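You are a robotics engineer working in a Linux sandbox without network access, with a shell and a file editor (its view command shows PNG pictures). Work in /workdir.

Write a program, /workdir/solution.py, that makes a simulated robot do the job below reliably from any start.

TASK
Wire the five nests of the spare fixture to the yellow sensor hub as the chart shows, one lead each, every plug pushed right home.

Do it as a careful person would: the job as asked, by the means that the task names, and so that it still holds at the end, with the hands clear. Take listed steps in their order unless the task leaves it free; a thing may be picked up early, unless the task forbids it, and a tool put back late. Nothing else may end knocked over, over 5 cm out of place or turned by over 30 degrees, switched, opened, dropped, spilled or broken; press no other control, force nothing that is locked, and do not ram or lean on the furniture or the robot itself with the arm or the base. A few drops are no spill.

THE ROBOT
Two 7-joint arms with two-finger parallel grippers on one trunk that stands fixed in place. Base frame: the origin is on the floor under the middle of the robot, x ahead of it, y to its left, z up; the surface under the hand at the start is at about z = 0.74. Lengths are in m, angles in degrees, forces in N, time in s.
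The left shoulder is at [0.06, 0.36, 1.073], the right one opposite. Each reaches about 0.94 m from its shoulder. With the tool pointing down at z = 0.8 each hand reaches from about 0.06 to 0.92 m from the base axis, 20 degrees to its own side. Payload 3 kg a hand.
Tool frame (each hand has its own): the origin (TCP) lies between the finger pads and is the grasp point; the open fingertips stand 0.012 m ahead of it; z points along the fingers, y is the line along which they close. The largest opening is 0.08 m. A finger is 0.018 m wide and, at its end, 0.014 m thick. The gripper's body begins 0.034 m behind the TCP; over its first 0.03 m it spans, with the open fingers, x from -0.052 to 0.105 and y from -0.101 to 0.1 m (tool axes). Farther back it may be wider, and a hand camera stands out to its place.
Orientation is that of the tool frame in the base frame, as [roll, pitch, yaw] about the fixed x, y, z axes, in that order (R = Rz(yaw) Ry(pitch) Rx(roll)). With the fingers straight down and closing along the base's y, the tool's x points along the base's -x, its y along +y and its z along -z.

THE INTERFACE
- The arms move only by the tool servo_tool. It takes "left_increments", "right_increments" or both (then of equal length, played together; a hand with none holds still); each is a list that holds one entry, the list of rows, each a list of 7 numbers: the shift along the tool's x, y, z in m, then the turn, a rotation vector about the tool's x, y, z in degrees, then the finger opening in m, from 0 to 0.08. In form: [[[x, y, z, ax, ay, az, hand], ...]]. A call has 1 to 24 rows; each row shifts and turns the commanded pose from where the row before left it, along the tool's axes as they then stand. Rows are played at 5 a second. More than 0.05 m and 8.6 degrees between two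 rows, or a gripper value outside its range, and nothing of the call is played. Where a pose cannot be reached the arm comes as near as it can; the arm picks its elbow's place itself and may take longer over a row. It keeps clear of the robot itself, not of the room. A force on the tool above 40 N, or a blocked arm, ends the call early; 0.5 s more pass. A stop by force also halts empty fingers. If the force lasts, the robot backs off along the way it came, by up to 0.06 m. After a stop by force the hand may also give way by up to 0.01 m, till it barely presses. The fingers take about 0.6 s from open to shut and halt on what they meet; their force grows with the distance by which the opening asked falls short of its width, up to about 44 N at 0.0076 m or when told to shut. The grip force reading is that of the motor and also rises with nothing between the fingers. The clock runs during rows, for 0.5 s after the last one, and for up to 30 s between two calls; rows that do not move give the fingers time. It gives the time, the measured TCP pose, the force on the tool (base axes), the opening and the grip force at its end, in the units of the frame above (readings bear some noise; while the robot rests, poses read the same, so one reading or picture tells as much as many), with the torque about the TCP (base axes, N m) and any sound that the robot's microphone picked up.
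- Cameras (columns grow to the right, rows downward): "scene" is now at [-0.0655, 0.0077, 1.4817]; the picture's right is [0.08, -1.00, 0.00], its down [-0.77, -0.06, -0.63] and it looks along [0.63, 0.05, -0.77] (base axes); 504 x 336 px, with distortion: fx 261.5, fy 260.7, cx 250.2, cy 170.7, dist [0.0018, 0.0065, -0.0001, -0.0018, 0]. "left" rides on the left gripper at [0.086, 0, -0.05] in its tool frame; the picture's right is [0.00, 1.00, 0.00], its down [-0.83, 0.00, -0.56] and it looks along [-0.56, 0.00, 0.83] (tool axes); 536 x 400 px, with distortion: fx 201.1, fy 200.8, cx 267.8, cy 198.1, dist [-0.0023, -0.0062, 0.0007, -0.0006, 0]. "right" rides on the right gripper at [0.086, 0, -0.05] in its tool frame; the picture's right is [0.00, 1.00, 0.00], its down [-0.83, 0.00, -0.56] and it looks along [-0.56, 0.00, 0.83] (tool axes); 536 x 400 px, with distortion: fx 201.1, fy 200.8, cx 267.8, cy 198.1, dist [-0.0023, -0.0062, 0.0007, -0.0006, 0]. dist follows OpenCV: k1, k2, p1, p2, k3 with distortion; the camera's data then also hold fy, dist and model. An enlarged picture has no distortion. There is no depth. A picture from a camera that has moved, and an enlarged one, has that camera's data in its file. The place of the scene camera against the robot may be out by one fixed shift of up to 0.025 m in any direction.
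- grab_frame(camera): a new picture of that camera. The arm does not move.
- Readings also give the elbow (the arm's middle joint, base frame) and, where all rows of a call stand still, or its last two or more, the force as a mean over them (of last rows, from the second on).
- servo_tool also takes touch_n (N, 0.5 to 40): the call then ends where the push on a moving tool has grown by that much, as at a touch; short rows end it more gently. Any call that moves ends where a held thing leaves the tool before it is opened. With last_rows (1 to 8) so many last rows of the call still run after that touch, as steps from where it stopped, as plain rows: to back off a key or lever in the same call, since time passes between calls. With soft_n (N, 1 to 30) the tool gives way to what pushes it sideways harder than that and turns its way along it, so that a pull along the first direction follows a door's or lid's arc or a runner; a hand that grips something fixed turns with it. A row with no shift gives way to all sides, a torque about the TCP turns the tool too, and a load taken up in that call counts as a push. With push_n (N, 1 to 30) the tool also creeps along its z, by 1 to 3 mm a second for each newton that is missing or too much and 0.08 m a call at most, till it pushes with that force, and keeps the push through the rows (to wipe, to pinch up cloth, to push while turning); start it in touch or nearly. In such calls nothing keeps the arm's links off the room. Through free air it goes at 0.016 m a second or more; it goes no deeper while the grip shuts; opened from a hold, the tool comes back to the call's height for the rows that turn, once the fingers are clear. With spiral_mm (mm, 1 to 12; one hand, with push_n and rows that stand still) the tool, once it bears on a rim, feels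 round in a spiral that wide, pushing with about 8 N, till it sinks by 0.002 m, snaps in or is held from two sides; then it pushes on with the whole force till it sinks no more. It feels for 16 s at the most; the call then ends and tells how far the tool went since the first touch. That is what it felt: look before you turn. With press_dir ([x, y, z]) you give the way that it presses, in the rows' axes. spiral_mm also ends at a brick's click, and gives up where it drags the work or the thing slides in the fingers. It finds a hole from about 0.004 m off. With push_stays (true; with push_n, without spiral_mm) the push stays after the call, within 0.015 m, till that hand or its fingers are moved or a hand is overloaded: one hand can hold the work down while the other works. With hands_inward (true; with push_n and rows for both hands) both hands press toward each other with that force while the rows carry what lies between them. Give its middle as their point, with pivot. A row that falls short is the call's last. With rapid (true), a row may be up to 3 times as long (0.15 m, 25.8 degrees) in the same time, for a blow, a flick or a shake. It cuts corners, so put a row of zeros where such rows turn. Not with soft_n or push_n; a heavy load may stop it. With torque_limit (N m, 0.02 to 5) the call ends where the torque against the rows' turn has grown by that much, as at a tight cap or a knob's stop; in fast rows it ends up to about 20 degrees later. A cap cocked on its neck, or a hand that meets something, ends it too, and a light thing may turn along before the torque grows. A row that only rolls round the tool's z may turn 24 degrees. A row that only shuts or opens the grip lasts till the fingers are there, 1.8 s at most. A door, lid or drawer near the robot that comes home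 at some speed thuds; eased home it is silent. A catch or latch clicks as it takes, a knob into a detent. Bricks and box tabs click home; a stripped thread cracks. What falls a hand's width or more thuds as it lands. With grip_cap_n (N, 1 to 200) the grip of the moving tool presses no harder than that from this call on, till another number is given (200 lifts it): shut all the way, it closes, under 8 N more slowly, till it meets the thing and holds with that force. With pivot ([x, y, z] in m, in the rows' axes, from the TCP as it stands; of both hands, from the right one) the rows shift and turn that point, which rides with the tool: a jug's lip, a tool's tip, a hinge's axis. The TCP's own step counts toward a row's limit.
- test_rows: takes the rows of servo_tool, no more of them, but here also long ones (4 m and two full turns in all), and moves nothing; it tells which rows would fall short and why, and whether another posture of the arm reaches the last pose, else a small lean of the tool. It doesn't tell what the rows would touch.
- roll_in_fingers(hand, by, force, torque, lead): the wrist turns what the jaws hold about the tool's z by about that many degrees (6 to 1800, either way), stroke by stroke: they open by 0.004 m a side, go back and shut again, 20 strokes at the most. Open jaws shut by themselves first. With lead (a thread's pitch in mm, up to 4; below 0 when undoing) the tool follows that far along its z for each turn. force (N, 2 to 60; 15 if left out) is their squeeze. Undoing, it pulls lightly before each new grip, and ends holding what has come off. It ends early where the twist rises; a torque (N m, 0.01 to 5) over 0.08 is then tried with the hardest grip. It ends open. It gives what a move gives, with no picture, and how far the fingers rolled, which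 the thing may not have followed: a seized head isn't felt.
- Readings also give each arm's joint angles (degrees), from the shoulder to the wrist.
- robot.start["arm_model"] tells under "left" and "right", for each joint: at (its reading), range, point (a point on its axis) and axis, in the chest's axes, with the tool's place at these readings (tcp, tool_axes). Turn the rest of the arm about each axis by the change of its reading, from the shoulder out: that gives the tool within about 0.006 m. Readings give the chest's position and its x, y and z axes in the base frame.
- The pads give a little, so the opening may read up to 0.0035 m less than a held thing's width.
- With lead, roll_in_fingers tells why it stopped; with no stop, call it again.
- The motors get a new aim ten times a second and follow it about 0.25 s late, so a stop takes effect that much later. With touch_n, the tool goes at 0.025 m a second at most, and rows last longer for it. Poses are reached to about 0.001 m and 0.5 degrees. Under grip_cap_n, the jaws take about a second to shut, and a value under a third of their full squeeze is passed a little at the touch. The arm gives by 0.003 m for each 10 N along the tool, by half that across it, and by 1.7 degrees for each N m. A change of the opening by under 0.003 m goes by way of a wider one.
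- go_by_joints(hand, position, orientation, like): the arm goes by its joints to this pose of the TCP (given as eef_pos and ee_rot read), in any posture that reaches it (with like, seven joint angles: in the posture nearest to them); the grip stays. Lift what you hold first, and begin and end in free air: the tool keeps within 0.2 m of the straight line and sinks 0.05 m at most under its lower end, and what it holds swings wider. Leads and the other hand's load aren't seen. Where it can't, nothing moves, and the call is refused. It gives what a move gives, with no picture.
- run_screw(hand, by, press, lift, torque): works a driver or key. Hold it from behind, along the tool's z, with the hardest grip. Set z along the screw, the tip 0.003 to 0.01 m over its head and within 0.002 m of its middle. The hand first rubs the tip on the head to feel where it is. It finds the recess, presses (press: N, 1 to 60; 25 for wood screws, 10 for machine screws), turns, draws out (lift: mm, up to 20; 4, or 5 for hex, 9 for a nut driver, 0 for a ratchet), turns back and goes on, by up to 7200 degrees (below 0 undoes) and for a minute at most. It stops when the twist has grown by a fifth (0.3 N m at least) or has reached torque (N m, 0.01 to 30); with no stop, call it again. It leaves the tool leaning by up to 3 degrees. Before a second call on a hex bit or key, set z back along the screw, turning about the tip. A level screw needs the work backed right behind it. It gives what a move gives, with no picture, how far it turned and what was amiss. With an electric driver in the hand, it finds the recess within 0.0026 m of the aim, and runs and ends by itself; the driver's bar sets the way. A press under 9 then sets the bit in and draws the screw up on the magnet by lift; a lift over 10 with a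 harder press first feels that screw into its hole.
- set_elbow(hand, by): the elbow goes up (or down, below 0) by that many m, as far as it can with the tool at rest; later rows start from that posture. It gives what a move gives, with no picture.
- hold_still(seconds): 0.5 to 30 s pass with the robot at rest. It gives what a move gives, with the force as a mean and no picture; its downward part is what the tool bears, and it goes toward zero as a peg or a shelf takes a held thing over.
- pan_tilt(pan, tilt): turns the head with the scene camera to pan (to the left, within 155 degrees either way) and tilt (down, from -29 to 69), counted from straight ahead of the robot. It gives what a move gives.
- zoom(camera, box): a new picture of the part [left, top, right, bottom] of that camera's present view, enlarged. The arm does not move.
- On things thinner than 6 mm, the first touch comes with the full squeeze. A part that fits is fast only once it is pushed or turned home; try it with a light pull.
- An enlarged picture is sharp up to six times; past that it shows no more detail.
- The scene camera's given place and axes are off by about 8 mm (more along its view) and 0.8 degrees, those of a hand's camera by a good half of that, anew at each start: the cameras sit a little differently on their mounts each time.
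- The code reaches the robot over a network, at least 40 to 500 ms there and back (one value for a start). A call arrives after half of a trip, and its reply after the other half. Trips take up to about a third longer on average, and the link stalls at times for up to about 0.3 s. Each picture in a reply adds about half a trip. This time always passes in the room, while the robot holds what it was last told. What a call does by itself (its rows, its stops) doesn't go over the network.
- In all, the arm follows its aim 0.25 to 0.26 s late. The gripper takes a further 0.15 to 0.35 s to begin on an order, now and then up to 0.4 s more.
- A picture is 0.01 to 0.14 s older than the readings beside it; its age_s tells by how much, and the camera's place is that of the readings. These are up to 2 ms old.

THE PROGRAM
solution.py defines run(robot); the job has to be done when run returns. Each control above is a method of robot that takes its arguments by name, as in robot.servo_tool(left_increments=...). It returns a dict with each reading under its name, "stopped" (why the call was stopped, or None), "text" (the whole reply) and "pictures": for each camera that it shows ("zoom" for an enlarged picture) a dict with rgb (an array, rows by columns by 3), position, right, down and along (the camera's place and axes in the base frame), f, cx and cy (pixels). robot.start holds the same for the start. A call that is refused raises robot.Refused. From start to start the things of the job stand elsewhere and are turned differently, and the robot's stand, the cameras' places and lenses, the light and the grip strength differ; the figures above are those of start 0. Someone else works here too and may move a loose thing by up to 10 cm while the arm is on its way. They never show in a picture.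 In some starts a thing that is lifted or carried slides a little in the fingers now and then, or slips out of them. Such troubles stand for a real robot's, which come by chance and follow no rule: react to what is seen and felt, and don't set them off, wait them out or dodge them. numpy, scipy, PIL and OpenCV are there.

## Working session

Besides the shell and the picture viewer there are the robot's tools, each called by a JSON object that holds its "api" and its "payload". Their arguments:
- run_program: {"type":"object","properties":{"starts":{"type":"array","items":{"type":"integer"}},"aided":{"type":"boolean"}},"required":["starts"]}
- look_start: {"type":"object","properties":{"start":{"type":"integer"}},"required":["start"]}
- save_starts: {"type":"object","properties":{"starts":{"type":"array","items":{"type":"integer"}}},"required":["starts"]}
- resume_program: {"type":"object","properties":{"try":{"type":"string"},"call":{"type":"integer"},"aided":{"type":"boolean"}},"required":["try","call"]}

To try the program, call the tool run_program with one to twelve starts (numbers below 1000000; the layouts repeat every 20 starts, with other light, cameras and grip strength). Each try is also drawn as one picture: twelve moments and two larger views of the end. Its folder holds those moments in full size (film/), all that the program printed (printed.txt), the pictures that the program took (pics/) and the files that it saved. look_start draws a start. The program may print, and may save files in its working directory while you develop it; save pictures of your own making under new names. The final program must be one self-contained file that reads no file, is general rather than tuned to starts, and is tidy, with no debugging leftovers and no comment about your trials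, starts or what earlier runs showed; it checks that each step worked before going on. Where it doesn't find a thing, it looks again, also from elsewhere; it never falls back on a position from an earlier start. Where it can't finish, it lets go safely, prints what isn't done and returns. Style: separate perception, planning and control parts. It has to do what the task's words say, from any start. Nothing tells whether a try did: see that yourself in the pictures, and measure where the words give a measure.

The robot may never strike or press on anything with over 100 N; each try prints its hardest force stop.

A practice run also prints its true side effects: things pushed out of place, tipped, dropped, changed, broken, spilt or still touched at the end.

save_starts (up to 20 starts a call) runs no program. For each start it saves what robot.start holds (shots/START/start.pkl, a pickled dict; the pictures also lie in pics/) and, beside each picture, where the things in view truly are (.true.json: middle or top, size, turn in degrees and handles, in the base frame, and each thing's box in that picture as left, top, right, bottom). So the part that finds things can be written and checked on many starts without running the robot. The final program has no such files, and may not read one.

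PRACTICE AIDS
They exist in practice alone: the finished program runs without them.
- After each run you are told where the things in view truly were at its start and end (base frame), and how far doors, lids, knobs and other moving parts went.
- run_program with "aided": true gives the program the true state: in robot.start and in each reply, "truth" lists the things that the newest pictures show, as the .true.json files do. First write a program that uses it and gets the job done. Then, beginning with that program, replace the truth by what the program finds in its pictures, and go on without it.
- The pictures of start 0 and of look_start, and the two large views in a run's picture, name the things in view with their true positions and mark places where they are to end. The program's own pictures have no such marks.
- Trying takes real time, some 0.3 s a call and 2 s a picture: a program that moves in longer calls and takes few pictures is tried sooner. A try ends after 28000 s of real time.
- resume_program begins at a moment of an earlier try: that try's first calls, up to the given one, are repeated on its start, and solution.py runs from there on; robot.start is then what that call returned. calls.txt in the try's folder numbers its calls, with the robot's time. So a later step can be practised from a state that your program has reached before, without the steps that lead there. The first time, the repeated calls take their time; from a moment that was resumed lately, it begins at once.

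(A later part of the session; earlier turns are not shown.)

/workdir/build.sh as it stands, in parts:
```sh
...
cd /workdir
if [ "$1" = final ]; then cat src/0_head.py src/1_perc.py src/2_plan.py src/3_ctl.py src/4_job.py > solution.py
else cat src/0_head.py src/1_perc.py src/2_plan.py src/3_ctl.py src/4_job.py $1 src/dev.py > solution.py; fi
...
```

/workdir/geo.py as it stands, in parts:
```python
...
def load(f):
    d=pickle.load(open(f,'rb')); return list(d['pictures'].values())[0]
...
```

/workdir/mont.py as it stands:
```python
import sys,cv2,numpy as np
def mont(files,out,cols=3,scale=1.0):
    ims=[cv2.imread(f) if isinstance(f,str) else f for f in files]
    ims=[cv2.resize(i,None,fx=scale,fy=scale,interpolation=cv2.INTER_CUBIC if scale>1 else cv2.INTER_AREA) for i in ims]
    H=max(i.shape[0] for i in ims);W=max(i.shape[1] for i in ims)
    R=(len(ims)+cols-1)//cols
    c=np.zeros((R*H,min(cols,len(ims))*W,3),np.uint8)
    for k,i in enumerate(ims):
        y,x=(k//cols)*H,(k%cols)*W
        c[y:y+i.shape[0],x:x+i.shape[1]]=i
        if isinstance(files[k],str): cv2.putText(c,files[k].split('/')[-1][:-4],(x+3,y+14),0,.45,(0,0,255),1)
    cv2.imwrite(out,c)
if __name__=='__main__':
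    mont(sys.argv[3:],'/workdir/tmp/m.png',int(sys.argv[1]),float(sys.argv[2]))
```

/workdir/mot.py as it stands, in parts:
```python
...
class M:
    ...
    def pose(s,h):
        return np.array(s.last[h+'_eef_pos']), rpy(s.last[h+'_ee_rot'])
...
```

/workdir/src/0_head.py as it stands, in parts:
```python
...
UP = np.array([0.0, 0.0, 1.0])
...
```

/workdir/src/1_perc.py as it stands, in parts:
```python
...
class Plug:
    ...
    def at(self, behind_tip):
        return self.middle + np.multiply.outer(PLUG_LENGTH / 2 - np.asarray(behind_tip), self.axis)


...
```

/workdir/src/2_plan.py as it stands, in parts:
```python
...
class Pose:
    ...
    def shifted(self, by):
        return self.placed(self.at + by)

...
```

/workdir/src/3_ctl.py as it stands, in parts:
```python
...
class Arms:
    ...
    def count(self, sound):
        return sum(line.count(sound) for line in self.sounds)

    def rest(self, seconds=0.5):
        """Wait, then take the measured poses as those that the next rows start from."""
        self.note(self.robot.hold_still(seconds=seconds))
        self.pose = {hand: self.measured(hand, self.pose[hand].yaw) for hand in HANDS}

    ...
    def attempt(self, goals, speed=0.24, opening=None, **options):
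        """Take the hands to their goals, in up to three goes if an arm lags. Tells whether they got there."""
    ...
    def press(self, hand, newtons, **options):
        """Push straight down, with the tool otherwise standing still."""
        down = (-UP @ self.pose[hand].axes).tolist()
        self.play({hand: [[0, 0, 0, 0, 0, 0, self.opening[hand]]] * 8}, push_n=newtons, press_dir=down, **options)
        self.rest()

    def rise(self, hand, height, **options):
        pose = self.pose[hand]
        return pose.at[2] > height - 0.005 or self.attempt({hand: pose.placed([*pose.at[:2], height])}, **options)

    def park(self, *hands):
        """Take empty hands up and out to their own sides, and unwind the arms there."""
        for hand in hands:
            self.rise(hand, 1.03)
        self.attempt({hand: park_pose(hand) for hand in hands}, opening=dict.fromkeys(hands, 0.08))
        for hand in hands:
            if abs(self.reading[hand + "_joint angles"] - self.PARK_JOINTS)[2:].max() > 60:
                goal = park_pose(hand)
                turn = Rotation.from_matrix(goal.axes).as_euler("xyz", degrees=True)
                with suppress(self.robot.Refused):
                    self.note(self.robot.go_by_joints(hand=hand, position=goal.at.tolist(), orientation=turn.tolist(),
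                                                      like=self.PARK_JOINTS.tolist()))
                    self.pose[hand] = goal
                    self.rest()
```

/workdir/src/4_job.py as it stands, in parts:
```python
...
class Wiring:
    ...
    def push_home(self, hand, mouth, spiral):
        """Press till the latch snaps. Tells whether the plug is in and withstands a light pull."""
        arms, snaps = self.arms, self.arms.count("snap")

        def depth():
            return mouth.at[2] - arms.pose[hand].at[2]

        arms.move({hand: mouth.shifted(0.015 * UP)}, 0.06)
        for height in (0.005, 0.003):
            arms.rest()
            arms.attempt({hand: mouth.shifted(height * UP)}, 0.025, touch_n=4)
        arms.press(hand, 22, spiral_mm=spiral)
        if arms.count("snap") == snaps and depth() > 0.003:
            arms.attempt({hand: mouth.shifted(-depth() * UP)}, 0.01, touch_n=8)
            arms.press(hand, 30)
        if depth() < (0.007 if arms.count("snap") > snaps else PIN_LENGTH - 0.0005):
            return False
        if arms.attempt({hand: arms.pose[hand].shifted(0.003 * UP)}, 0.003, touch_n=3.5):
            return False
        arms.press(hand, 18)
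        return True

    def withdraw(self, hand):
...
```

```bash
cd /workdir && sed -n 500,720p runs/023_start69/log.txt | cut -c1-175 | grep -v "steady_plug\| HANG"
```

```text
   TEXT the left tool went since the first touch: [0.0006, 0.0008, -0.0018]
   TEXT stopped in row 8 (left hand): it sank and bears again, or is held from two sides; the commanded pose is now the measured one
#687 t1374.3 plug_in/push_home/glide {'touch_n': 8} L2 [484,-130,808] F[-2,2,0] g14.0 J[71,38,-22,114,-36,16,89]
#688 t1376.5 plug_in/push_home/press {'push_n': 30} L8 [483,-131,807] F[-4,9,29] g14.0 J[71,38,-22,113,-36,16,89]
#690 t1380.3 plug_in/glide  L10 [484,-130,932] F[0,0,-1] g14.0 J[69,22,-19,116,-32,27,80]
#693 t1383.0 plug_in/glide  L4 [484,-130,874] F[0,0,0] g14.0 J[70,29,-20,116,-35,22,84]
 HELD 0695 left [6.8, 0.1, 12.0] slant 27.9 tilt 1 true [6.5, 0.2, 11.5] tilt 1
#696 t1386.9 plug_in/push_home/glide  L8 [482,-130,831] F[0,0,0] g14.0 J[70,34,-20,115,-35,18,87]
#698 t1389.6 plug_in/push_home/glide {'touch_n': 4} L5 [484,-131,820] F[-1,-1,-1] g14.0 J[70,36,-21,114,-35,17,87]
#700 t1391.7 plug_in/push_home/glide {'touch_n': 4} L2 [483,-131,818] F[1,0,0] g14.0 J[70,36,-21,114,-35,17,87]
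#701 t1409.5 plug_in/push_home/press {'push_n': 22, 'spiral_mm': 8} L8 [480,-130,807] F[-5,0,11] g14.0 J[71,38,-22,114,-35,16,89]
   TEXT the left tool went since the first touch: [-0.0034, 0.001, -0.0027]
#703 t1412.0 plug_in/push_home/glide {'touch_n': 8} L4 [481,-130,807] F[-8,1,11] g14.0 J[70,38,-21,114,-35,16,88]
#704 t1414.3 plug_in/push_home/press {'push_n': 30} L8 [482,-130,806] F[-11,8,30] g14.0 J[71,38,-21,113,-35,16,88]
#706 t1417.4 plug_in/rise/glide  L7 [485,-129,945] F[0,1,-2] g14.0 J[69,21,-19,116,-32,30,78]
PRINT nest 5 to hub C: the plug does not go home
#708 t1420.0 unplug/glide  L4 [463,-116,949] F[0,1,0] g14.0 J[60,18,-9,116,-10,38,58]
#709 t1425.8 unplug/glide  R23 [604,-327,1038] F[0,0,0] g36.0 J[-32,23,41,95,-10,94,-167]
#710 t1428.4 unplug/glide  R10 [605,-327,898] F[0,0,0] g36.0 J[-30,33,37,103,-16,78,-164]
#712 t1433.4 unplug/glide {'touch_n': 8} R13 [604,-327,837] F[0,0,0] g36.0 J[-28,39,35,104,-20,71,-163]
#713 t1436.3 unplug/glide {'touch_n': 8} R9 [569,-335,812] F[0,0,-1] g36.0 J[-30,37,34,112,-20,65,-162]
#714 t1437.9 unplug/glide {'touch_n': 8} R3 [569,-327,802] F[0,0,2] g36.0 J[-29,38,34,112,-21,64,-161]
#715 t1439.5 unplug/grip  R3 [569,-326,802] F[-1,2,2] g14.1 J[-29,38,34,112,-21,64,-161]
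#716 t1442.3 unplug/glide  R11 [569,-327,832] F[0,0,0] g13.7 J[-30,35,36,112,-19,67,-162]
   TEXT heard: pop
#717 t1448.2 unplug/rise/glide {'touch_n': 5} R13 [568,-326,944] F[-2,2,-3] g13.7 J[-34,23,41,111,-11,78,-166]
   TEXT stopped in row 11 (right hand): touch
 HELD 0719 right [10.5, -0.1, 17.9] slant 46.7 tilt 20 true [11.5, 0.4, 17.0] tilt 22
#721 t1455.5 hand_over/glide  L20 [498,141,1080] F[0,0,0] g14.0 J[52,-22,-28,147,1,27,-54] R20 [550,-95,1078] F[0,0,0] g13.7 J[-30,-2,53,121,26,56,-159]
   TEXT heard: pop, pop
#722 t1458.6 hand_over/glide  L20 [520,303,1162] F[0,2,-2] g0.1 J[56,-48,-51,144,-9,40,-113] R20 [541,50,1161] F[1,1,-2] g13.7 J[-21,-4,58,118,37,36,-146]
   TEXT heard: thud
   TEXT stopped in row 13 (left hand): the held thing left the tool; the commanded pose is now the measured one
PRINT nest 5 to hub C: a move ended early: stopped in row 13 (left hand): the held thing left the tool; the commanded pose is now the measured one
#725 t1464.3 hold_up/park/glide  L14 [452,500,1100] F[1,1,0] g79.8 J[29,-33,-42,138,-23,70,-89]
#726 t1468.1 hold_up/glide  R16 [548,174,1301] F[1,0,0] g13.7 J[-7,10,58,99,-2,22,-147]
#727 t1472.0 hold_up/glide  R16 [558,297,1440] F[0,0,-2] g13.7 J[29,34,41,52,-43,30,-158]
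#728 t1474.5 catch/glide  L9 [550,409,1027] F[0,0,0] g79.8 J[56,7,-74,122,34,76,-113]
#731 t1478.3 catch/glide  L5 [550,341,1033] F[1,1,0] g79.8 J[63,-3,-70,126,28,68,-100]
#738 t1484.9 catch/glide  L7 [562,290,1021] F[1,-1,0] g79.8 J[56,11,-68,126,64,83,-122]
#739 t1487.9 catch/glide  L8 [540,286,1021] F[0,0,0] g32.3 J[60,2,-70,131,59,76,-120]
#740 t1489.7 catch/grip  L3 [540,286,1021] F[0,0,0] g14.1 J[60,2,-70,131,59,76,-120]
 HELD 0742 left [7.2, -0.2, 11.0] slant 24.5 tilt 33 true [6.4, -0.2, 10.7] tilt 29
#744 t1497.5 hand_over/glide  L23 [534,397,1210] F[0,1,0] g14.1 J[44,-41,-51,134,14,52,-166] R23 [535,135,1211] F[0,0,0] g13.7 J[-11,4,59,113,20,19,-126]
#745 t1502.6 hand_over/glide  L22 [560,236,1440] F[0,-1,0] g14.1 J[85,-58,-48,120,-28,33,-192] R22 [520,318,1078] F[0,1,0] g13.7 J[9,57,69,91,36,-8,-89]
#746 t1504.2 hand_over/grip  R3 [521,318,1078] F[-1,0,0] g25.6 J[9,57,69,91,36,-8,-89]
#748 t1508.3 hand_over/grip  R3 [521,318,1078] F[0,0,0] g79.8 J[9,57,69,91,36,-8,-89]
   TEXT heard: thud
#750 t1512.2 catch/glide  R11 [480,204,1106] F[1,-1,0] g79.8 J[48,12,4,108,3,28,-29]
#753 t1515.8 catch/glide  R5 [503,214,1038] F[0,0,0] g79.8 J[47,20,5,107,2,20,-30]
#764 t1525.8 catch/glide  R8 [507,274,1026] F[-1,0,0] g79.8 J[53,30,2,90,-2,31,-23]
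#765 t1528.4 catch/glide  R8 [530,269,1027] F[0,0,0] g32.0 J[51,32,2,88,-2,32,-25]
#766 t1530.0 catch/grip  R3 [530,269,1027] F[0,-1,0] g13.7 J[51,32,2,88,-2,32,-25]
 HELD 0768 right [5.0, 0.3, 15.6] slant 25.4 tilt 10 true [5.2, 0.2, 15.4] tilt 10
#770 t1536.3 carry/glide  L15 [546,317,1310] F[0,1,0] g14.1 J[63,-55,-48,132,-15,40,-153] R15 [531,203,1104] F[0,-1,-1] g13.7 J[40,24,10,86,2,54,-57]
#771 t1539.9 carry/glide  L15 [533,396,1180] F[0,0,0] g14.1 J[43,-43,-48,141,-5,42,-115] R15 [533,137,1180] F[0,1,0] g13.8 J[32,21,14,75,5,79,-85]
#772 t1543.5 carry/glide  L15 [498,141,1125] F[0,0,0] g14.1 J[32,-23,-6,142,1,37,-32] R15 [552,-94,1125] F[0,1,0] g13.7 J[16,2,9,106,8,75,-131]
#773 t1547.1 carry/glide  L15 [463,-117,1070] F[0,0,1] g14.1 J[35,10,17,107,-13,57,58] R15 [571,-325,1070] F[0,0,-1] g13.7 J[5,0,-1,117,0,73,-176]
#774 t1549.1 carry/glide  L6 [464,-117,951] F[0,0,0] g14.1 J[36,18,15,114,-21,41,66] R6 [570,-325,967] F[0,0,0] g13.7 J[8,15,-5,111,2,78,-178]
#775 t1550.2 plug_in/glide  R2 [569,-325,948] F[0,0,0] g13.7 J[8,16,-5,112,2,75,-178]
#778 t1553.0 plug_in/glide  R5 [572,-326,877] F[0,0,-1] g13.7 J[7,23,-4,113,3,68,-178]
 HELD 0780 right [5.2, 0.2, 15.5] slant 25.9 tilt 2 true [4.3, 0.3, 15.1] tilt 3
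#781 t1557.1 plug_in/push_home/glide  R8 [570,-325,833] F[0,0,0] g13.7 J[7,28,-3,114,3,63,-179]
#783 t1559.8 plug_in/push_home/glide {'touch_n': 4} R5 [570,-325,823] F[0,1,1] g13.7 J[7,29,-3,114,3,62,-178]
#785 t1561.9 plug_in/push_home/glide {'touch_n': 4} R2 [571,-326,821] F[1,0,0] g13.7 J[6,30,-3,113,3,62,-178]
#786 t1565.8 plug_in/push_home/press {'push_n': 22, 'spiral_mm': 4} R8 [571,-326,806] F[-1,1,2] g13.6 J[6,32,-3,112,3,62,-179]
   TEXT the right tool went since the first touch: [0.0003, -0.0002, -0.0115]
   TEXT heard: snap
   TEXT stopped in row 8 (right hand): it sank and bears again, or is held from two sides; the commanded pose is now the measured one
#788 t1569.0 plug_in/push_home/glide {'touch_n': 3.5} R11 [571,-326,806] F[-1,0,0] g13.6 J[6,32,-3,112,3,62,-179]
   TEXT stopped in row 7 (right hand): touch
#790 t1572.3 plug_in/push_home/press {'push_n': 18} R8 [571,-326,806] F[-7,-1,18] g13.6 J[6,32,-2,111,3,63,-179]
#792 t1575.4 plug_in/withdraw/grip  R3 [571,-326,806] F[0,0,0] g27.7 J[6,32,-2,111,3,63,-179]
#793 t1578.1 plug_in/withdraw/glide {'touch_n': 6} R8 [600,-327,825] F[0,0,0] g27.7 J[5,34,-2,105,3,67,-179]
#794 t1580.9 plug_in/withdraw/glide {'touch_n': 4} R9 [621,-326,860] F[-1,0,-1] g27.7 J[6,20,-2,125,1,34,-177]
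#795 t1586.4 plug_in/withdraw/rise/glide {'touch_n': 4} R19 [620,-326,951] F[0,-1,1] g27.7 J[5,10,-2,123,0,45,-177]
#796 t1591.9 plug_in/withdraw/rise/glide {'touch_n': 4} R19 [620,-325,1043] F[-1,1,0] g27.7 J[5,3,-1,118,0,58,-176]
#797 t1597.7 plug_in/withdraw/park/glide  R23 [449,-499,1093] F[0,0,0] g79.8 J[-9,-25,-9,140,-4,63,-106]
#799 t1600.2 plug_in/glide  L4 [485,-129,944] F[0,0,-1] g14.1 J[43,20,8,114,-39,35,81]
#802 t1603.1 plug_in/glide  L5 [485,-130,875] F[0,1,0] g14.1 J[45,28,5,113,-45,29,88]
 HELD 0804 left [7.9, 0.0, 11.7] slant 28.2 tilt 4 true [7.6, 0.2, 12.1] tilt 8
#805 t1607.1 plug_in/push_home/glide  L8 [485,-130,831] F[0,0,-1] g14.1 J[50,33,0,112,-55,25,99]
#807 t1609.8 plug_in/push_home/glide {'touch_n': 4} L5 [485,-131,821] F[1,1,0] g14.1 J[50,34,-1,111,-56,25,100]
#809 t1612.0 plug_in/push_home/glide {'touch_n': 4} L2 [484,-129,819] F[0,0,0] g14.1 J[50,34,-1,112,-56,24,100]
#810 t1621.6 plug_in/push_home/press {'push_n': 22, 'spiral_mm': 4} L8 [486,-131,804] F[-2,1,1] g14.1 J[51,37,-1,110,-56,25,100]
   TEXT the left tool went since the first touch: [0.0001, -0.0012, -0.0076]
   TEXT heard: snap
   TEXT stopped in row 8 (left hand): it sank and bears again, or is held from two sides; the commanded pose is now the measured one
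#812 t1624.9 plug_in/push_home/glide {'touch_n': 3.5} L11 [486,-131,804] F[-1,1,-1] g14.1 J[51,37,-1,110,-56,25,100]
   TEXT stopped in row 8 (left hand): touch
#814 t1628.2 plug_in/push_home/press {'push_n': 18} L8 [486,-131,804] F[-3,6,17] g14.1 J[51,37,-1,110,-56,26,100]
#816 t1631.6 plug_in/withdraw/grip  L3 [485,-131,805] F[-1,0,2] g28.1 J[51,37,-1,110,-56,26,100]
#817 t1632.7 plug_in/withdraw/glide {'touch_n': 6} L8 [484,-132,803] F[-1,0,4] g28.1 J[52,37,-2,110,-57,25,101]
   TEXT stopped in row 2 (left hand): touch
#819 t1637.7 plug_in/withdraw/rise/glide {'touch_n': 6} L13 [485,-131,863] F[0,0,0] g28.0 J[50,29,0,112,-51,29,94]
#820 t1640.8 plug_in/withdraw/glide {'touch_n': 4} L10 [437,-131,864] F[0,0,0] g28.0 J[32,30,21,111,-16,41,62]
#821 t1646.3 plug_in/withdraw/rise/glide {'touch_n': 4} L19 [438,-132,957] F[0,0,1] g28.0 J[30,21,23,109,-10,51,59]
#822 t1651.9 plug_in/withdraw/rise/glide {'touch_n': 4} L19 [438,-132,1049] F[-1,0,1] g28.0 J[29,14,25,103,-7,63,56]
#823 t1655.3 plug_in/withdraw/park/glide  L14 [444,184,1075] F[1,1,1] g79.8 J[16,-22,7,140,3,61,-23]
#824 t1658.7 plug_in/withdraw/park/glide  L14 [451,499,1101] F[0,0,-1] g79.8 J[9,-27,-25,139,-12,66,-98]
#825 t1664.1 inspect/glide  L24 [404,-41,988] F[1,-1,0] g79.8 J[18,0,31,134,-7,37,36]
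 HOME 0827 home [567, 45] [0.79]
 HOME 0828 home [567, -47] [0.79]
 HOME 0829 empty [568, -140] []
 HOME 0830 home [568, -233] [0.79]
 HOME 0831 home [568, -326] [0.79]
 HOME 0832 home [482, -22] [0.79]
 HOME 0833 home [483, -76] [0.79]
 HOME 0834 home [483, -130] [0.791]
 HOME 0835 home [483, -184] [0.79]
 HOME 0836 empty [483, -238] []
#837 t1668.7 inspect/park/rise/glide  L2 [404,-42,1030] F[0,0,-1] g79.8 J[18,-4,31,132,-3,43,33]
#838 t1673.9 inspect/park/glide  L23 [452,500,1099] F[0,0,-1] g79.8 J[10,-27,-27,139,-13,66,-98]
#839 t1678.1 inspect/glide  R18 [403,-230,988] F[-1,0,0] g79.8 J[-3,-32,27,163,23,38,-15]
 HOME 0841 empty [568, -140] []
 HOME 0842 empty [483, -238] []
#843 t1680.7 inspect/park/rise/glide  R2 [404,-229,1031] F[1,0,0] g79.8 J[-3,-37,25,160,21,46,-15]
#844 t1684.9 inspect/park/glide  R18 [450,-500,1100] F[0,1,-1] g79.8 J[-6,-25,-12,139,-5,65,-105]
#845 t1689.5 inspect/glide  L20 [451,43,987] F[0,0,0] g79.8 J[28,-4,10,140,6,34,-21]
 HOME 0847 raised [568, -140] []
 HOME 0848 None [483, -238] []
#849 t1692.3 inspect/park/rise/glide  L2 [451,42,1030] F[0,0,0] g79.8 J[28,-9,10,138,6,41,-21]
#850 t1696.9 inspect/park/glide  L20 [449,498,1101] F[0,0,0] g79.8 J[10,-28,-27,139,-13,67,-98]
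#851 t1699.5 inspect/glide  R10 [450,-312,988] F[0,0,0] g79.8 J[0,-23,5,157,15,39,-61]
 HOME 0853 empty [568, -140] []
 HOME 0854 empty [483, -238] []
#855 t1702.1 inspect/park/rise/glide  R2 [450,-310,1030] F[1,-1,0] g79.8 J[0,-27,5,154,13,47,-59]
#856 t1704.5 inspect/park/glide  R9 [450,-500,1100] F[0,0,0] g79.8 J[-5,-25,-12,139,-5,65,-104]
#858 t1706.6 pick/park/glide  L2 [450,500,1099] F[0,-1,1] g79.8 J[10,-28,-27,139,-13,66,-98] R2 [451,-500,1100] F[0,0,0] g79.8 J[-5,-25,-12,139,-5,65,-104]
 LYING 0860 4 of 2 ['[432, 351] h-134 err[1.0, -19.8, -1.0]', '[573, 29] h179 err[4.6, -16.7, -43.0]', '[454, 332] h-92 err[1.9, -17.9, -2.9]', '[606, 53] h141 err[37.3, 8.4, 
 LYING 0860 2 of 0 ['[655, -251] h-29 err[88.1, -19.3, -43.0]', '[605, -338] h158 err[36.1, -12.1, -43.0]']
#861 t1713.9 pick/take_plug/glide  L22 [453,420,1060] F[0,0,-1] g79.8 J[-1,-25,-6,146,-3,59,-7]
#862 t1719.0 pick/take_plug/glide  L22 [455,340,1021] F[0,0,0] g79.8 J[-12,-23,15,150,7,52,84]
#863 t1721.2 pick/take_plug/glide  L8 [456,341,850] F[0,0,1] g79.8 J[-15,2,17,157,-2,20,92]
 LYING 0865 2 of 2 ['[431, 372] h-135 err[-0.0, 0.9, -1.2]', '[452, 353] h-91 err[-0.1, 3.3, -2.8]']
#866 t1725.7 pick/take_plug/close_on_table/glide  L11 [436,377,812] F[0,0,0] g28.4 J[-20,7,16,159,-9,13,49]
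#867 t1727.1 pick/take_plug/close_on_table/glide  L4 [436,377,775] F[0,0,0] g28.4 J[-15,16,8,157,-17,6,55]
#869 t1730.3 pick/take_plug/close_on_table/glide {'touch_n': 3} L13 [436,377,767] F[0,0,1] g28.5 J[-13,17,6,157,-18,5,56]
   TEXT stopped in row 8 (left hand): touch
PRINT nest 3 to hub E: the hand touched something above the table
#873 t1736.5 pick/park/rise/glide  L11 [435,377,1030] F[0,0,0] g28.4 J[-19,-28,16,152,9,55,34]
#874 t1740.5 pick/park/glide  L17 [444,439,1065] F[0,0,0] g80.2 J[-10,-27,0,146,0,60,-33] R17 [451,-499,1100] F[0,0,0] g79.8 J[-5,-25,-12,139,-5,65,-104]
#875 t1744.5 pick/park/glide  L17 [450,501,1101] F[0,0,0] g80.2 J[-1,-25,-16,139,-8,65,-102] R17 [451,-500,1100] F[0,0,0] g79.8 J[-5,-25,-12,139,-5,65,-104]
 LYING 0877 5 of 2 ['[434, 353] h-133 err[1.1, -19.4, -2.2]', '[453, 331] h-91 err[-0.1, -19.9, -1.0]', '[597, 41] h-177 err[28.3, -4.8, -43.0]', '[574, 32] h173 err[5.6, -13.
 LYING 0877 2 of 0 ['[605, -337] h156 err[36.2, -11.4, -43.0]', '[655, -251] h-29 err[88.1, -19.3, -43.0]']
#878 t1752.0 pick/take_plug/glide  L22 [452,420,1061] F[0,1,0] g80.2 J[-13,-25,4,146,2,59,-10]
#879 t1757.0 pick/take_plug/glide  L22 [454,339,1022] F[0,0,0] g80.2 J[-23,-25,26,150,13,54,81]
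#880 t1759.3 pick/take_plug/glide  L8 [454,339,852] F[0,1,0] g80.2 J[-28,1,31,157,-1,21,93]
 LYING 0882 2 of 2 ['[433, 374] h-132 err[-0.4, 1.9, -1.8]', '[453, 351] h-90 err[-0.5, 0.0, -1.1]']
#883 t1763.7 pick/take_plug/close_on_table/glide  L11 [438,380,812] F[0,-1,0] g28.3 J[-36,9,29,158,-19,14,59]
#884 t1765.1 pick/take_plug/close_on_table/glide  L4 [438,379,774] F[0,-1,1] g28.3 J[-26,17,16,155,-33,9,70]
#886 t1768.4 pick/take_plug/close_on_table/glide {'touch_n': 3} L13 [437,380,768] F[-1,0,0] g28.3 J[-24,18,13,155,-35,7,71]
   TEXT stopped in row 8 (left hand): touch
PRINT nest 3 to hub E: the hand touched something above the table
#890 t1774.5 pick/park/rise/glide  L11 [436,380,1028] F[0,0,0] g28.3 J[-35,-31,31,152,18,57,29]
#891 t1778.6 pick/park/glide  L17 [443,441,1065] F[0,0,-1] g79.8 J[-25,-28,13,147,7,60,-38] R17 [450,-500,1100] F[0,0,0] g79.8 J[-5,-25,-12,139,-6,65,-104]
#892 t1782.6 pick/park/glide  L17 [449,500,1099] F[0,0,0] g79.8 J[-17,-25,-2,140,-1,64,-108] R17 [450,-500,1100] F[0,0,-1] g79.8 J[-5,-25,-12,139,-6,65,-104]
 LYING 0894 5 of 2 ['[434, 353] h-133 err[1.2, -19.0, -2.1]', '[454, 331] h-91 err[0.2, -19.8, -1.0]', '[579, 49] h82 err[11.9, 4.6, -43.2]', '[597, 41] h-178 err[28.3, -4.7, 
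 LYING 0894 2 of 0 ['[605, -338] h158 err[36.1, -12.2, -43.0]', '[655, -251] h-29 err[88.1, -19.3, -43.0]']
#895 t1787.5 pick/table_views/glide  L9 [593,340,1101] F[-1,1,0] g79.8 J[-10,-2,19,117,-22,69,-72]
#898 t1791.2 pick/table_views/park/glide  L9 [448,499,1100] F[0,0,0] g79.8 J[-18,-25,-1,140,-1,64,-108]
#899 t1793.2 pick/table_views/glide  R7 [592,-469,1100] F[0,0,0] g79.8 J[-3,-3,-1,119,-25,63,-83]
#902 t1796.6 pick/table_views/park/glide  R7 [450,-501,1100] F[-1,0,0] g79.8 J[-5,-25,-12,139,-6,65,-104]
 LYING 0901 1 of 2 ['[432, 371] h-133 err[-1.3, -1.3, -2.2]']
 LYING 0901 1 of 0 ['[565, -310] h-86 err[-2.2, 14.2, -43.0]']
#903 t1801.4 pick/take_plug/glide  L17 [440,434,1062] F[0,0,0] g79.8 J[-26,-28,14,147,8,60,-39]
#904 t1805.5 pick/take_plug/glide  L17 [432,370,1023] F[0,0,0] g79.8 J[-34,-32,32,153,20,56,29]
#905 t1807.7 pick/take_plug/glide  L8 [431,369,854] F[0,1,-1] g79.8 J[-42,-2,42,161,5,20,41]
 LYING 0907 2 of 2 ['[435, 374] h-133 err[1.7, 2.1, -2.2]', '[454, 351] h-90 err[0.8, -0.0, -1.5]']
#908 t1810.4 pick/take_plug/close_on_table/glide  L2 [441,381,811] F[1,0,0] g28.1 J[-44,10,35,157,-25,15,61]
#909 t1811.8 pick/take_plug/close_on_table/glide  L4 [440,381,773] F[0,0,-1] g28.1 J[-33,18,21,154,-40,10,73]
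#911 t1815.0 pick/take_plug/close_on_table/glide {'touch_n': 3} L12 [441,381,767] F[1,0,1] g28.2 J[-31,20,19,153,-42,9,74]
   TEXT stopped in row 7 (left hand): touch
PRINT nest 3 to hub E: the hand touched something above the table
#915 t1821.2 pick/park/rise/glide  L11 [440,380,1029] F[0,0,-1] g28.1 J[-38,-31,34,151,20,57,27]
#916 t1825.2 pick/park/glide  L17 [445,440,1064] F[-1,1,0] g80.1 J[-29,-27,16,146,8,60,-40] R17 [450,-500,1100] F[0,0,0] g79.8 J[-5,-25,-12,139,-6,65,-104]
#917 t1829.2 pick/park/glide  L17 [449,499,1099] F[0,0,0] g80.1 J[-20,-24,0,139,0,64,-109] R17 [450,-501,1100] F[0,0,0] g79.8 J[-5,-25,-12,139,-6,65,-104]
 LYING 0919 6 of 2 ['[433, 355] h-133 err[-19.0, 2.3, -3.1]', '[597, 41] h-177 err[28.5, -4.8, -43.0]', '[574, 31] h175 err[5.5, -14.2, -43.0]', '[605, 54] h140 err[37.0, 8.6,
 LYING 0919 1 of 0 ['[655, -251] h-30 err[87.8, -19.2, -43.0]']
#920 t1835.8 pick/take_plug/glide  L17 [443,430,1060] F[0,0,-1] g80.1 J[-28,-28,17,147,9,60,-39]
#921 t1839.8 pick/take_plug/glide  L17 [438,359,1021] F[-1,0,-1] g80.1 J[-37,-32,36,152,22,56,29]
#922 t1842.0 pick/take_plug/glide  L8 [438,360,852] F[0,-1,0] g80.1 J[-48,-1,48,160,2,20,45]
 LYING 0924 2 of 2 ['[433, 375] h-134 err[0.6, 0.3, -1.0]', '[453, 353] h-91 err[1.9, 0.7, -3.0]']
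#925 t1845.1 pick/take_plug/close_on_table/glide  L2 [438,379,812] F[0,0,0] g28.2 J[-48,11,39,158,-28,14,64]
#926 t1846.5 pick/take_plug/close_on_table/glide  L4 [438,379,772] F[0,0,0] g28.2 J[-36,19,23,154,-45,10,77]
#928 t1849.6 pick/take_plug/close_on_table/glide {'touch_n': 3} L11 [438,380,767] F[0,0,1] g28.0 J[-34,20,21,153,-47,9,78]
   TEXT stopped in row 6 (left hand): touch
PRINT nest 3 to hub E: the hand touched something above the table
#932 t1855.8 pick/park/rise/glide  L11 [439,380,1029] F[0,1,0] g27.7 J[-42,-33,38,151,23,58,24]
#933 t1859.8 pick/park/glide  L17 [444,440,1065] F[1,0,0] g79.9 J[-32,-28,19,146,10,60,-42] R17 [450,-501,1099] F[0,0,1] g79.8 J[-5,-25,-12,139,-6,65,-104]
#934 t1863.8 pick/park/glide  L17 [451,500,1100] F[0,0,-1] g79.9 J[-24,-24,4,139,2,65,-111] R17 [450,-501,1099] F[0,0,0] g79.8 J[-5,-25,-12,139,-6,65,-104]
 LYING 0936 7 of 2 ['[436, 356] h-132 err[-17.5, 2.8, -0.1]', '[580, 49] h79 err[12.2, 4.1, -43.2]', '[597, 41] h-177 err[28.2, -4.9, -43.0]', '[453, 334] h-94 err[-0.1, -19.8
 LYING 0936 2 of 0 ['[605, -337] h155 err[36.3, -11.0, -43.0]', '[654, -251] h-30 err[87.6, -19.4, -43.0]']
#937 t1868.8 pick/table_views/glide  L9 [594,338,1102] F[0,-1,0] g79.9 J[-17,-1,26,116,-22,70,-72]
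#940 t1872.7 pick/table_views/park/glide  L10 [449,499,1100] F[0,-1,0] g79.9 J[-24,-24,4,139,1,64,-111]
#941 t1874.7 pick/table_views/glide  R7 [592,-469,1103] F[0,0,0] g79.8 J[-3,-3,-1,119,-24,64,-84]
#944 t1878.0 pick/table_views/park/glide  R7 [450,-500,1099] F[0,0,0] g79.8 J[-5,-25,-12,139,-6,65,-104]
 LYING 0943 1 of 2 ['[432, 374] h-131 err[-1.7, -1.5, -2.2]']
 LYING 0943 0 of 0 []
#945 t1880.6 pick/lay_out_anew/glide  L6 [462,465,976] F[0,0,0] g79.9 J[-24,-15,12,151,-9,42,-95]
#948 t1885.5 pick/lay_out_anew/glide  L15 [408,436,977] F[0,0,0] g79.9 J[-30,-23,21,155,2,53,-42]
#951 t1890.4 pick/lay_out_anew/glide  L15 [460,435,976] F[0,1,0] g79.9 J[-21,-17,13,152,-1,43,-97]
#952 t1894.0 pick/lay_out_anew/glide  L15 [512,436,975] F[1,1,0] g79.9 J[-13,-10,4,149,-5,32,-153]
#955 t1899.4 pick/lay_out_anew/glide  L17 [461,318,969] F[0,0,0] g79.9 J[-20,-7,42,144,-40,66,-43]
 CABLE 0957 2 [461.1, 405.6, 740.0] ([454.9, 392.3, 749.6], [530.5, 429.6, 750.7])
#958 t1905.8 pick/lay_out_anew/glide  L22 [530,430,1000] F[0,0,0] g22.3 J[-28,-7,20,137,3,49,-23]
#959 t1908.1 pick/lay_out_anew/close_on_table/glide  L8 [531,430,814] F[0,0,0] g22.3 J[-28,18,17,141,-15,21,-10]
#960 t1909.5 pick/lay_out_anew/close_on_table/glide  L4 [530,430,776] F[-1,0,1] g22.3 J[-25,24,13,139,-19,17,-7]
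#962 t1913.6 pick/lay_out_anew/close_on_table/glide {'touch_n': 3} L12 [531,429,759] F[0,0,1] g22.3 J[-23,27,11,138,-21,15,-5]
#963 t1916.2 pick/lay_out_anew/close_on_table/glide {'touch_n': 3} L17 [530,429,757] F[0,1,1] g22.3 J[-23,27,11,138,-21,15,-5]
   TEXT stopped in row 10 (left hand): touch
```

```bash
cd /workdir && python3 mont.py 3 0.8 runs/023_start69/p/0865*.png runs/023_start69/p/0882*.png runs/023_start69/p/0695*.png runs/023_start69/p/0719*.png runs/023_start69/p/0901*.png runs/023_start69/p/0804*.png && sed -n 462,500p runs/023_start69/log.txt | cut -c1-175 | grep -v "steady_plug\| HANG"
```

```text
 HELD 0638 right [5.0, -0.1, 12.3] slant 25.3 tilt 0 true [4.7, -0.0, 11.9] tilt 2
#639 t1282.1 plug_in/push_home/glide  R8 [569,-327,830] F[0,0,0] g14.1 J[-26,32,30,114,-16,64,-165]
#641 t1284.8 plug_in/push_home/glide {'touch_n': 4} R5 [570,-326,820] F[0,0,0] g14.1 J[-25,33,30,114,-16,62,-164]
#643 t1286.9 plug_in/push_home/glide {'touch_n': 4} R2 [568,-327,817] F[0,0,-1] g14.1 J[-25,34,30,114,-16,62,-164]
#644 t1290.7 plug_in/push_home/press {'push_n': 22, 'spiral_mm': 4} R8 [569,-326,803] F[-2,1,2] g14.1 J[-25,36,29,112,-17,63,-164]
   TEXT the right tool went since the first touch: [0.0007, 0.0002, -0.008]
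   TEXT heard: snap
   TEXT stopped in row 8 (right hand): it sank and bears again, or is held from two sides; the commanded pose is now the measured one
#646 t1293.6 plug_in/push_home/glide {'touch_n': 3.5} R11 [569,-326,803] F[1,1,0] g14.1 J[-25,36,29,112,-17,63,-164]
   TEXT stopped in row 6 (right hand): touch
#648 t1296.9 plug_in/push_home/press {'push_n': 18} R8 [569,-326,803] F[-5,-1,17] g14.1 J[-24,36,29,112,-17,63,-164]
#650 t1300.0 plug_in/withdraw/grip  R3 [569,-326,803] F[0,0,0] g28.1 J[-24,36,29,112,-17,63,-164]
#651 t1302.8 plug_in/withdraw/glide {'touch_n': 6} R8 [598,-326,824] F[0,-1,0] g28.1 J[-24,37,29,106,-16,68,-165]
#652 t1305.6 plug_in/withdraw/glide {'touch_n': 4} R9 [617,-327,859] F[0,-1,0] g28.1 J[-28,24,31,125,-21,35,-161]
#653 t1311.1 plug_in/withdraw/rise/glide {'touch_n': 4} R19 [617,-327,951] F[0,0,0] g28.1 J[-32,12,37,124,-10,45,-168]
#654 t1316.7 plug_in/withdraw/rise/glide {'touch_n': 4} R19 [616,-327,1044] F[1,0,0] g28.1 J[-34,3,38,119,-2,57,-174]
#655 t1321.7 plug_in/withdraw/park/glide  R22 [448,-500,1092] F[0,0,0] g80.2 J[-50,-28,27,140,14,64,-122]
#657 t1324.2 plug_in/glide  L4 [486,-132,947] F[0,0,-1] g13.6 J[67,21,-16,115,-28,31,75]
#660 t1327.0 plug_in/glide  L5 [484,-130,876] F[0,1,0] g13.6 J[67,28,-17,115,-31,23,80]
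 HELD 0662 left [7.4, -0.0, 12.4] slant 28.5 tilt 2 true [7.6, 0.5, 12.1] tilt 3
#663 t1330.9 plug_in/push_home/glide  L8 [484,-130,831] F[0,0,2] g13.6 J[70,35,-21,115,-36,18,87]
#665 t1333.5 plug_in/push_home/glide {'touch_n': 4} L4 [484,-130,822] F[-1,0,2] g13.6 J[71,36,-22,114,-36,17,88]
#667 t1335.6 plug_in/push_home/glide {'touch_n': 4} L2 [484,-131,820] F[-1,0,1] g13.6 J[71,36,-22,114,-36,17,88]
#668 t1340.7 plug_in/push_home/press {'push_n': 22, 'spiral_mm': 4} L8 [482,-130,808] F[0,0,2] g13.6 J[74,39,-25,114,-38,15,92]
   TEXT the left tool went since the first touch: [-0.0015, 0.0002, -0.0056]
   TEXT stopped in row 8 (left hand): it sank and bears again, or is held from two sides; the commanded pose is now the measured one
#670 t1342.9 plug_in/push_home/glide {'touch_n': 8} L2 [484,-130,808] F[1,-1,0] g13.6 J[71,38,-22,114,-36,15,89]
#671 t1345.1 plug_in/push_home/press {'push_n': 30} L8 [484,-130,804] F[-5,10,29] g13.6 J[71,39,-22,113,-36,15,89]
   TEXT heard: snap
#673 t1349.0 plug_in/push_home/glide {'touch_n': 3.5} L11 [484,-130,804] F[-4,8,24] g13.6 J[71,39,-22,113,-36,15,89]
#674 t1351.6 plug_in/glide  L10 [484,-132,932] F[0,0,0] g13.6 J[69,22,-19,116,-32,28,79]
   TEXT heard: pop
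#677 t1354.3 plug_in/glide  L4 [483,-129,876] F[-1,0,-1] g13.6 J[70,28,-20,116,-35,22,84]
 HELD 0679 left [7.0, -0.0, 12.2] slant 28.5 tilt 0 true [6.8, -0.4, 11.9] tilt 0
#680 t1358.3 plug_in/push_home/glide  L8 [484,-131,830] F[0,0,-1] g13.6 J[71,35,-22,114,-36,18,88]
#682 t1360.8 plug_in/push_home/glide {'touch_n': 4} L4 [484,-130,820] F[0,0,1] g13.6 J[70,36,-21,114,-36,17,88]
#684 t1362.9 plug_in/push_home/glide {'touch_n': 4} L2 [483,-129,818] F[0,1,0] g13.6 J[70,36,-21,114,-36,17,88]
#685 t1372.2 plug_in/push_home/press {'push_n': 22, 'spiral_mm': 6} L8 [484,-129,808] F[-1,0,1] g14.0 J[70,38,-21,114,-35,15,88]
   TEXT the left tool went since the first touch: [0.0006, 0.0008, -0.0018]
```

View /workdir/tmp/m.png

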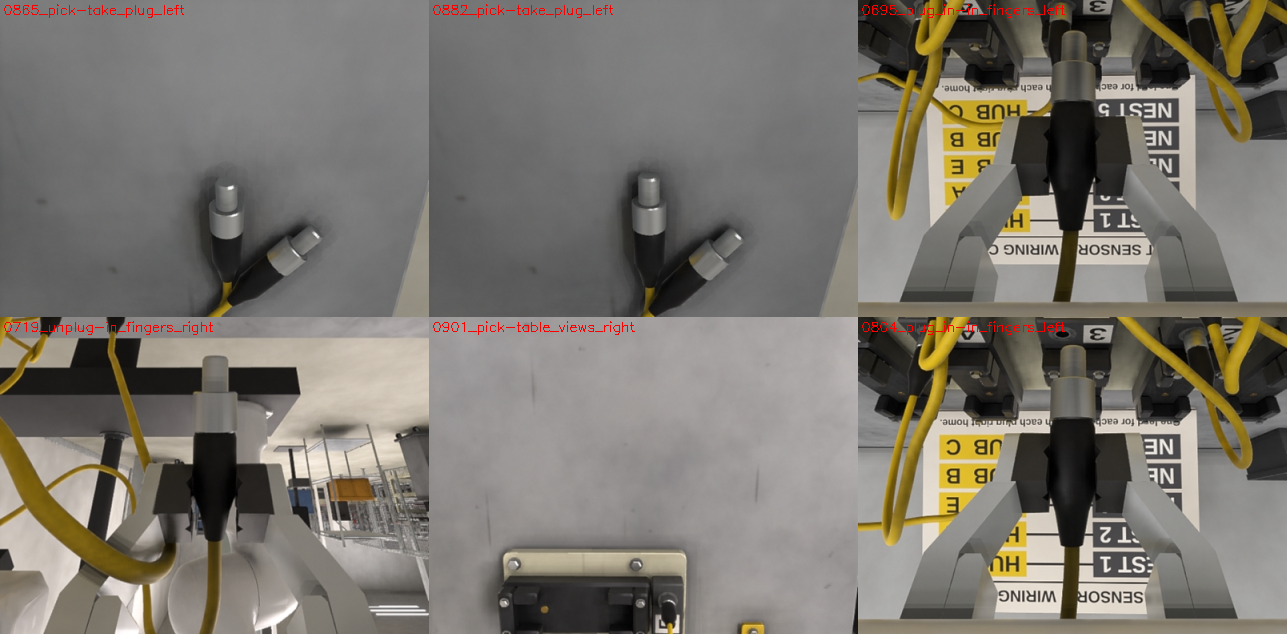

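```bash
cd /workdir && grep -h -A4 "press {'push_n': 30}" runs/02[0-3]_*/log.txt | cut -c1-120 | sed -e 's/plug_in\/push_home\///' | head -90; grep -c "push_n': 22" runs/02[0-3]_*/log.txt | awk -F: '{s+=$2} END{print s}'
```

```text
#646 t1261.2 press {'push_n': 30} L8 [623,196,804] F[-2,4,29] g13.9 J[148,-60,-123,96,-43,73,-139]
   TEXT heard: snap
#648 t1263.7 glide {'touch_n': 3.5} L11 [623,196,804] F[-1,0,2] g13.9 J[148,-60,-123,97,-43,73,-139]
   TEXT stopped in row 4 (left hand): touch
#650 t1267.0 press {'push_n': 18} L8 [623,196,804] F[-3,4,18] g13.9 J[148,-60,-123,96,-43,74,-139]
--
#671 t1345.1 press {'push_n': 30} L8 [484,-130,804] F[-5,10,29] g13.6 J[71,39,-22,113,-36,15,89]
   TEXT heard: snap
#673 t1349.0 glide {'touch_n': 3.5} L11 [484,-130,804] F[-4,8,24] g13.6 J[71,39,-22,113,-36,15,89]
#674 t1351.6 plug_in/glide  L10 [484,-132,932] F[0,0,0] g13.6 J[69,22,-19,116,-32,28,79]
   TEXT heard: pop
--
#688 t1376.5 press {'push_n': 30} L8 [483,-131,807] F[-4,9,29] g14.0 J[71,38,-22,113,-36,16,89]
#690 t1380.3 plug_in/glide  L10 [484,-130,932] F[0,0,-1] g14.0 J[69,22,-19,116,-32,27,80]
#693 t1383.0 plug_in/glide  L4 [484,-130,874] F[0,0,0] g14.0 J[70,29,-20,116,-35,22,84]
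 HELD 0695 left [6.8, 0.1, 12.0] slant 27.9 tilt 1 true [6.5, 0.2, 11.5] tilt 1
#696 t1386.9 glide  L8 [482,-130,831] F[0,0,0] g14.0 J[70,34,-20,115,-35,18,87]
--
#704 t1414.3 press {'push_n': 30} L8 [482,-130,806] F[-11,8,30] g14.0 J[71,38,-21,113,-35,16,88]
#706 t1417.4 plug_in/rise/glide  L7 [485,-129,945] F[0,1,-2] g14.0 J[69,21,-19,116,-32,30,78]
PRINT nest 5 to hub C: the plug does not go home
#708 t1420.0 unplug/glide  L4 [463,-116,949] F[0,1,0] g14.0 J[60,18,-9,116,-10,38,58]
#709 t1425.8 unplug/glide  R23 [604,-327,1038] F[0,0,0] g36.0 J[-32,23,41,95,-10,94,-167]
--
#1069 t2163.3 press {'push_n': 30} L8 [567,-140,805] F[-5,9,29] g14.0 J[67,47,-24,101,-23,16,75]
   TEXT heard: snap
#1071 t2167.2 glide {'touch_n': 3.5} L11 [567,-140,805] F[-5,8,26] g14.0 J[67,47,-24,101,-23,16,75]
#1072 t2169.8 plug_in/glide  L10 [565,-140,930] F[-1,0,0] g13.9 J[66,32,-22,104,-22,27,67]
   TEXT heard: pop
141
```

```bash
cd /workdir && cp -r src src_023 && python3 - <<'EOF'
import re
def sub(f,a,b):
    s=open(f).read(); assert s.count(a)==1,(f,a,s.count(a)); open(f,'w').write(s.replace(a,b))
C,J,P='src/3_ctl.py','src/4_job.py','src/2_plan.py'
sub(C,'''            if abs(self.reading[hand + "_joint angles"] - self.PARK_JOINTS)[2:].max() > 60:''',
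      '''            if abs(self.reading[hand + "_joint angles"] - self.PARK_JOINTS).max() > 15:''')
# pull test
sub(J,'''        if arms.attempt({hand: arms.pose[hand].shifted(0.003 * UP)}, 0.003, touch_n=3.5):
            return False
        arms.press(hand, 18)
        return True
''','''        if not arms.meets_pull(hand, 3.5):
            return False
        arms.press(hand, 18)
        return True
''')
sub(C,'''    def rise(self, hand, height, **options):''','''    def meets_pull(self, hand, newtons):
        """Pull upward, first taking off any load. Tells whether what the tool holds stays put."""
        limit = self.pose[hand].at[2] + 0.002
        for _ in range(6):
            if not self.attempt({hand: self.pose[hand].shifted(0.003 * UP)}, 0.003, touch_n=newtons):
                return True
            self.rest()
            if self.pose[hand].at[2] > limit:
                break
        return False

    def rise(self, hand, height, **options):''')
EOF
grep -n "" runs/023_start70/log.txt | sed -n '118,175p' | cut -c1-185 | grep -v steady_plug
```

```text
118:   TEXT stopped in row 9 (left hand): touch
119:#169 t371.2 pick/take_plug/close_on_table/glide  L2 [608,256,756] F[0,0,0] g26.6 J[-1,35,10,123,5,20,-178]
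120:#170 t372.7 pick/take_plug/close_on_table/grip  L3 [608,256,756] F[-1,0,0] g13.7 J[0,34,10,123,5,20,-178]
121:#172 t379.2 pick/lift/glide {'touch_n': 5} L11 [608,257,857] F[0,1,0] g13.7 J[-3,21,12,126,6,31,-176]
122:#173 t389.4 pick/lift/glide {'touch_n': 5} L22 [604,256,1068] F[0,0,0] g13.7 J[-3,-4,13,128,4,43,-173]
123:#174 t399.6 pick/lift/glide {'touch_n': 5} L22 [600,256,1280] F[-1,0,1] g13.6 J[-2,-16,12,113,0,58,-169]
124:#176 t402.0 hold_up/park/glide  R2 [450,-500,1100] F[0,1,0] g80.0 J[-7,-25,-11,139,-5,65,-105]
125:#177 t406.2 hold_up/glide  L17 [508,271,1439] F[0,-1,-2] g13.7 J[65,-57,-39,128,-7,32,-206]
126:#178 t409.7 catch/glide  R14 [454,-168,1062] F[0,0,1] g80.0 J[11,-25,11,149,19,44,-74]
127:#179 t413.2 catch/glide  R14 [460,164,1026] F[0,0,0] g80.0 J[27,12,25,122,-6,14,-24]
128: HANG 0181 [502.2, 284.6, 974.9] err[1.2, 4.6, -1.1] ax[0.03, -0.05] exp[501.0, 279.9, 974.4] 
129:#182 t417.3 catch/glide  R5 [467,218,1000] F[0,0,0] g80.0 J[36,22,18,112,-15,15,-14]
130: HANG 0184 [501.1, 280.8, 976.0] err[0.1, 0.9, 0.0] ax[0.04, 0.01] 
131: HANG 0186 [501.0, 280.6, 976.1] err[0.0, 0.6, 0.1] ax[0.04, 0.01] 
132: HANG 0188 [501.0, 280.7, 976.1] err[0.1, 0.7, 0.1] ax[0.04, 0.01] 
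133:#189 t425.3 catch/glide  R9 [480,284,988] F[0,-1,0] g80.0 J[42,32,15,97,-18,18,-11]
134:#190 t428.3 catch/glide  R8 [501,280,988] F[0,0,0] g32.1 J[40,34,16,95,-17,19,-13]
135:#191 t430.0 catch/grip  R3 [501,280,988] F[0,0,1] g14.2 J[40,34,16,95,-17,19,-13]
136: HELD 0193 right [7.2, 1.0, 12.6] slant 29.4 tilt 11 true [7.1, 0.4, 12.7] tilt 11
137:#195 t438.1 hand_over/glide  L21 [482,432,1212] F[0,0,0] g13.7 J[45,-59,-53,138,-4,57,-155] R21 [483,170,1210] F[0,0,-2] g3.3 J[-13,2,65,115,15,16,-116]
138:#196 t443.2 hand_over/glide  L22 [434,283,1083] F[4,4,15] g13.7 J[50,-53,-62,159,37,46,-108] R22 [511,333,1432] F[-3,-4,-16] g2.7 J[32,35,45,52,-53,34,-149]
139:#197 t445.3 hand_over/grip  L3 [434,283,1083] F[-1,-1,0] g25.7 J[50,-53,-62,159,37,46,-108]
140:#199 t449.3 hand_over/grip  L3 [434,283,1083] F[1,1,0] g80.1 J[50,-53,-62,159,37,46,-108]
141:#201 t453.5 catch/glide  L11 [498,444,1024] F[0,0,0] g80.1 J[53,-15,-70,131,12,68,-101]
142: HANG 0203 [500.6, 319.6, 918.0] err[-22.3, -16.5, -162.0] ax[0.04, -0.02] exp[501.0, 322.5, 974.4] 
143:#204 t458.1 catch/glide  L7 [509,394,944] F[0,-1,1] g80.1 J[61,10,-76,134,41,66,-121]
144: HANG 0206 None []
145: HANG 0208 [506.8, 348.5, 886.9] err[-26.1, 27.4, 138.9] ax[0.13, -0.12] 
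146: HANG 0210 [507.6, 351.3, 885.3] err[-25.3, 30.0, 137.3] ax[0.16, -0.28] 
147: HANG 0212 [507.5, 320.2, 886.4] err[-25.4, -1.0, 138.4] ax[0.14, -0.2] 
148: HANG 0214 [507.2, 364.3, 893.7] err[-25.6, 43.0, 145.7] ax[0.15, -0.27] 
149: HANG 0216 [506.8, 363.3, 887.8] err[-26.1, 42.5, 139.8] ax[0.09, 0.2] 
150: HANG 0218 [519.8, 349.8, 891.1] err[-12.8, 29.2, 143.3] ax[0.37, 0.46] 
151: HANG 0220 [505.8, 346.7, 883.5] err[-27.2, 26.2, 135.6] ax[0.03, 0.46] 
152: HANG 0222 [507.2, 343.6, 885.1] err[-25.6, 22.5, 137.1] ax[0.14, -0.05] 
153: HANG 0224 [505.4, 346.6, 883.4] err[-27.5, 26.1, 135.5] ax[0.05, 0.46] 
154:#225 t487.2 catch/glide  L10 [527,344,893] F[1,1,1] g80.1 J[62,22,-67,133,47,60,-117]
155:#226 t490.0 catch/glide  L8 [506,341,895] F[-1,0,1] g31.8 J[67,17,-70,138,44,56,-115]
156:#227 t491.8 catch/grip  L3 [506,341,895] F[0,0,1] g0.0 J[67,17,-70,138,44,56,-115]
157: HELD 0229 left [-1.8, 1.0, 11.9] slant 15.8 tilt 9 true [21.7, 54.2, 140.0] tilt 90
158:#230 t495.6 catch/grip  L3 [506,341,895] F[0,0,0] g80.0 J[67,17,-70,138,44,56,-115]
159:PRINT nest 2 to hub A: the caught plug does not lie well in the fingers
160:#232 t499.1 catch/glide  L7 [500,444,1025] F[0,0,0] g80.0 J[84,12,-108,129,36,80,-121]
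161: HANG 0234 [502.3, 336.2, 926.0] err[12.4, 23.2, -154.0] ax[0.07, -0.04] exp[501.0, 322.5, 974.4] 
162:#235 t503.6 catch/glide  L6 [510,411,954] F[-1,0,0] g80.0 J[86,-10,-101,134,20,59,-107]
163: HANG 0237 [508.4, 302.6, 879.5] err[-24.6, -18.4, 131.5] ax[0.0, -0.06] 
164: HANG 0239 [507.3, 300.2, 878.2] err[-25.8, -20.8, 130.2] ax[-0.06, -0.06] 
165: HANG 0241 [507.8, 303.4, 879.8] err[-25.1, -17.7, 131.8] ax[0.06, -0.06] 
166:#242 t513.2 catch/glide  L16 [530,307,890] F[0,-1,0] g80.0 J[109,-25,-113,138,15,41,-96]
167:#243 t516.4 catch/glide  L8 [508,303,890] F[-1,0,0] g31.4 J[104,-22,-108,142,18,40,-98]
168:#244 t518.1 catch/grip  L3 [508,303,890] F[0,0,-1] g0.0 J[104,-22,-108,142,18,40,-98]
169: HELD 0246 left [7.1, -0.4, 13.2] slant 6.8 tilt 28 true [86.1, 55.0, 105.4] tilt 90
170:#247 t521.9 catch/grip  L3 [508,303,890] F[0,1,0] g80.1 J[104,-22,-108,142,18,40,-98]
171:PRINT nest 2 to hub A: the caught plug does not lie well in the fingers
172:#249 t525.6 catch/glide  L9 [500,445,1025] F[0,0,0] g80.1 J[56,-16,-74,130,12,69,-101]
173: HANG 0251 [502.1, 327.1, 921.6] err[-10.9, 1.0, -157.4] ax[-0.02, -0.09] exp[501.0, 322.5, 974.4] 
174:#252 t530.1 catch/glide  L6 [512,401,948] F[0,0,-1] g80.1 J[86,-13,-99,135,18,56,-104]
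175: HANG 0254 [508.7, 370.2, 896.5] err[-24.2, 48.9, 148.6] ax[0.14, -0.28] 
```

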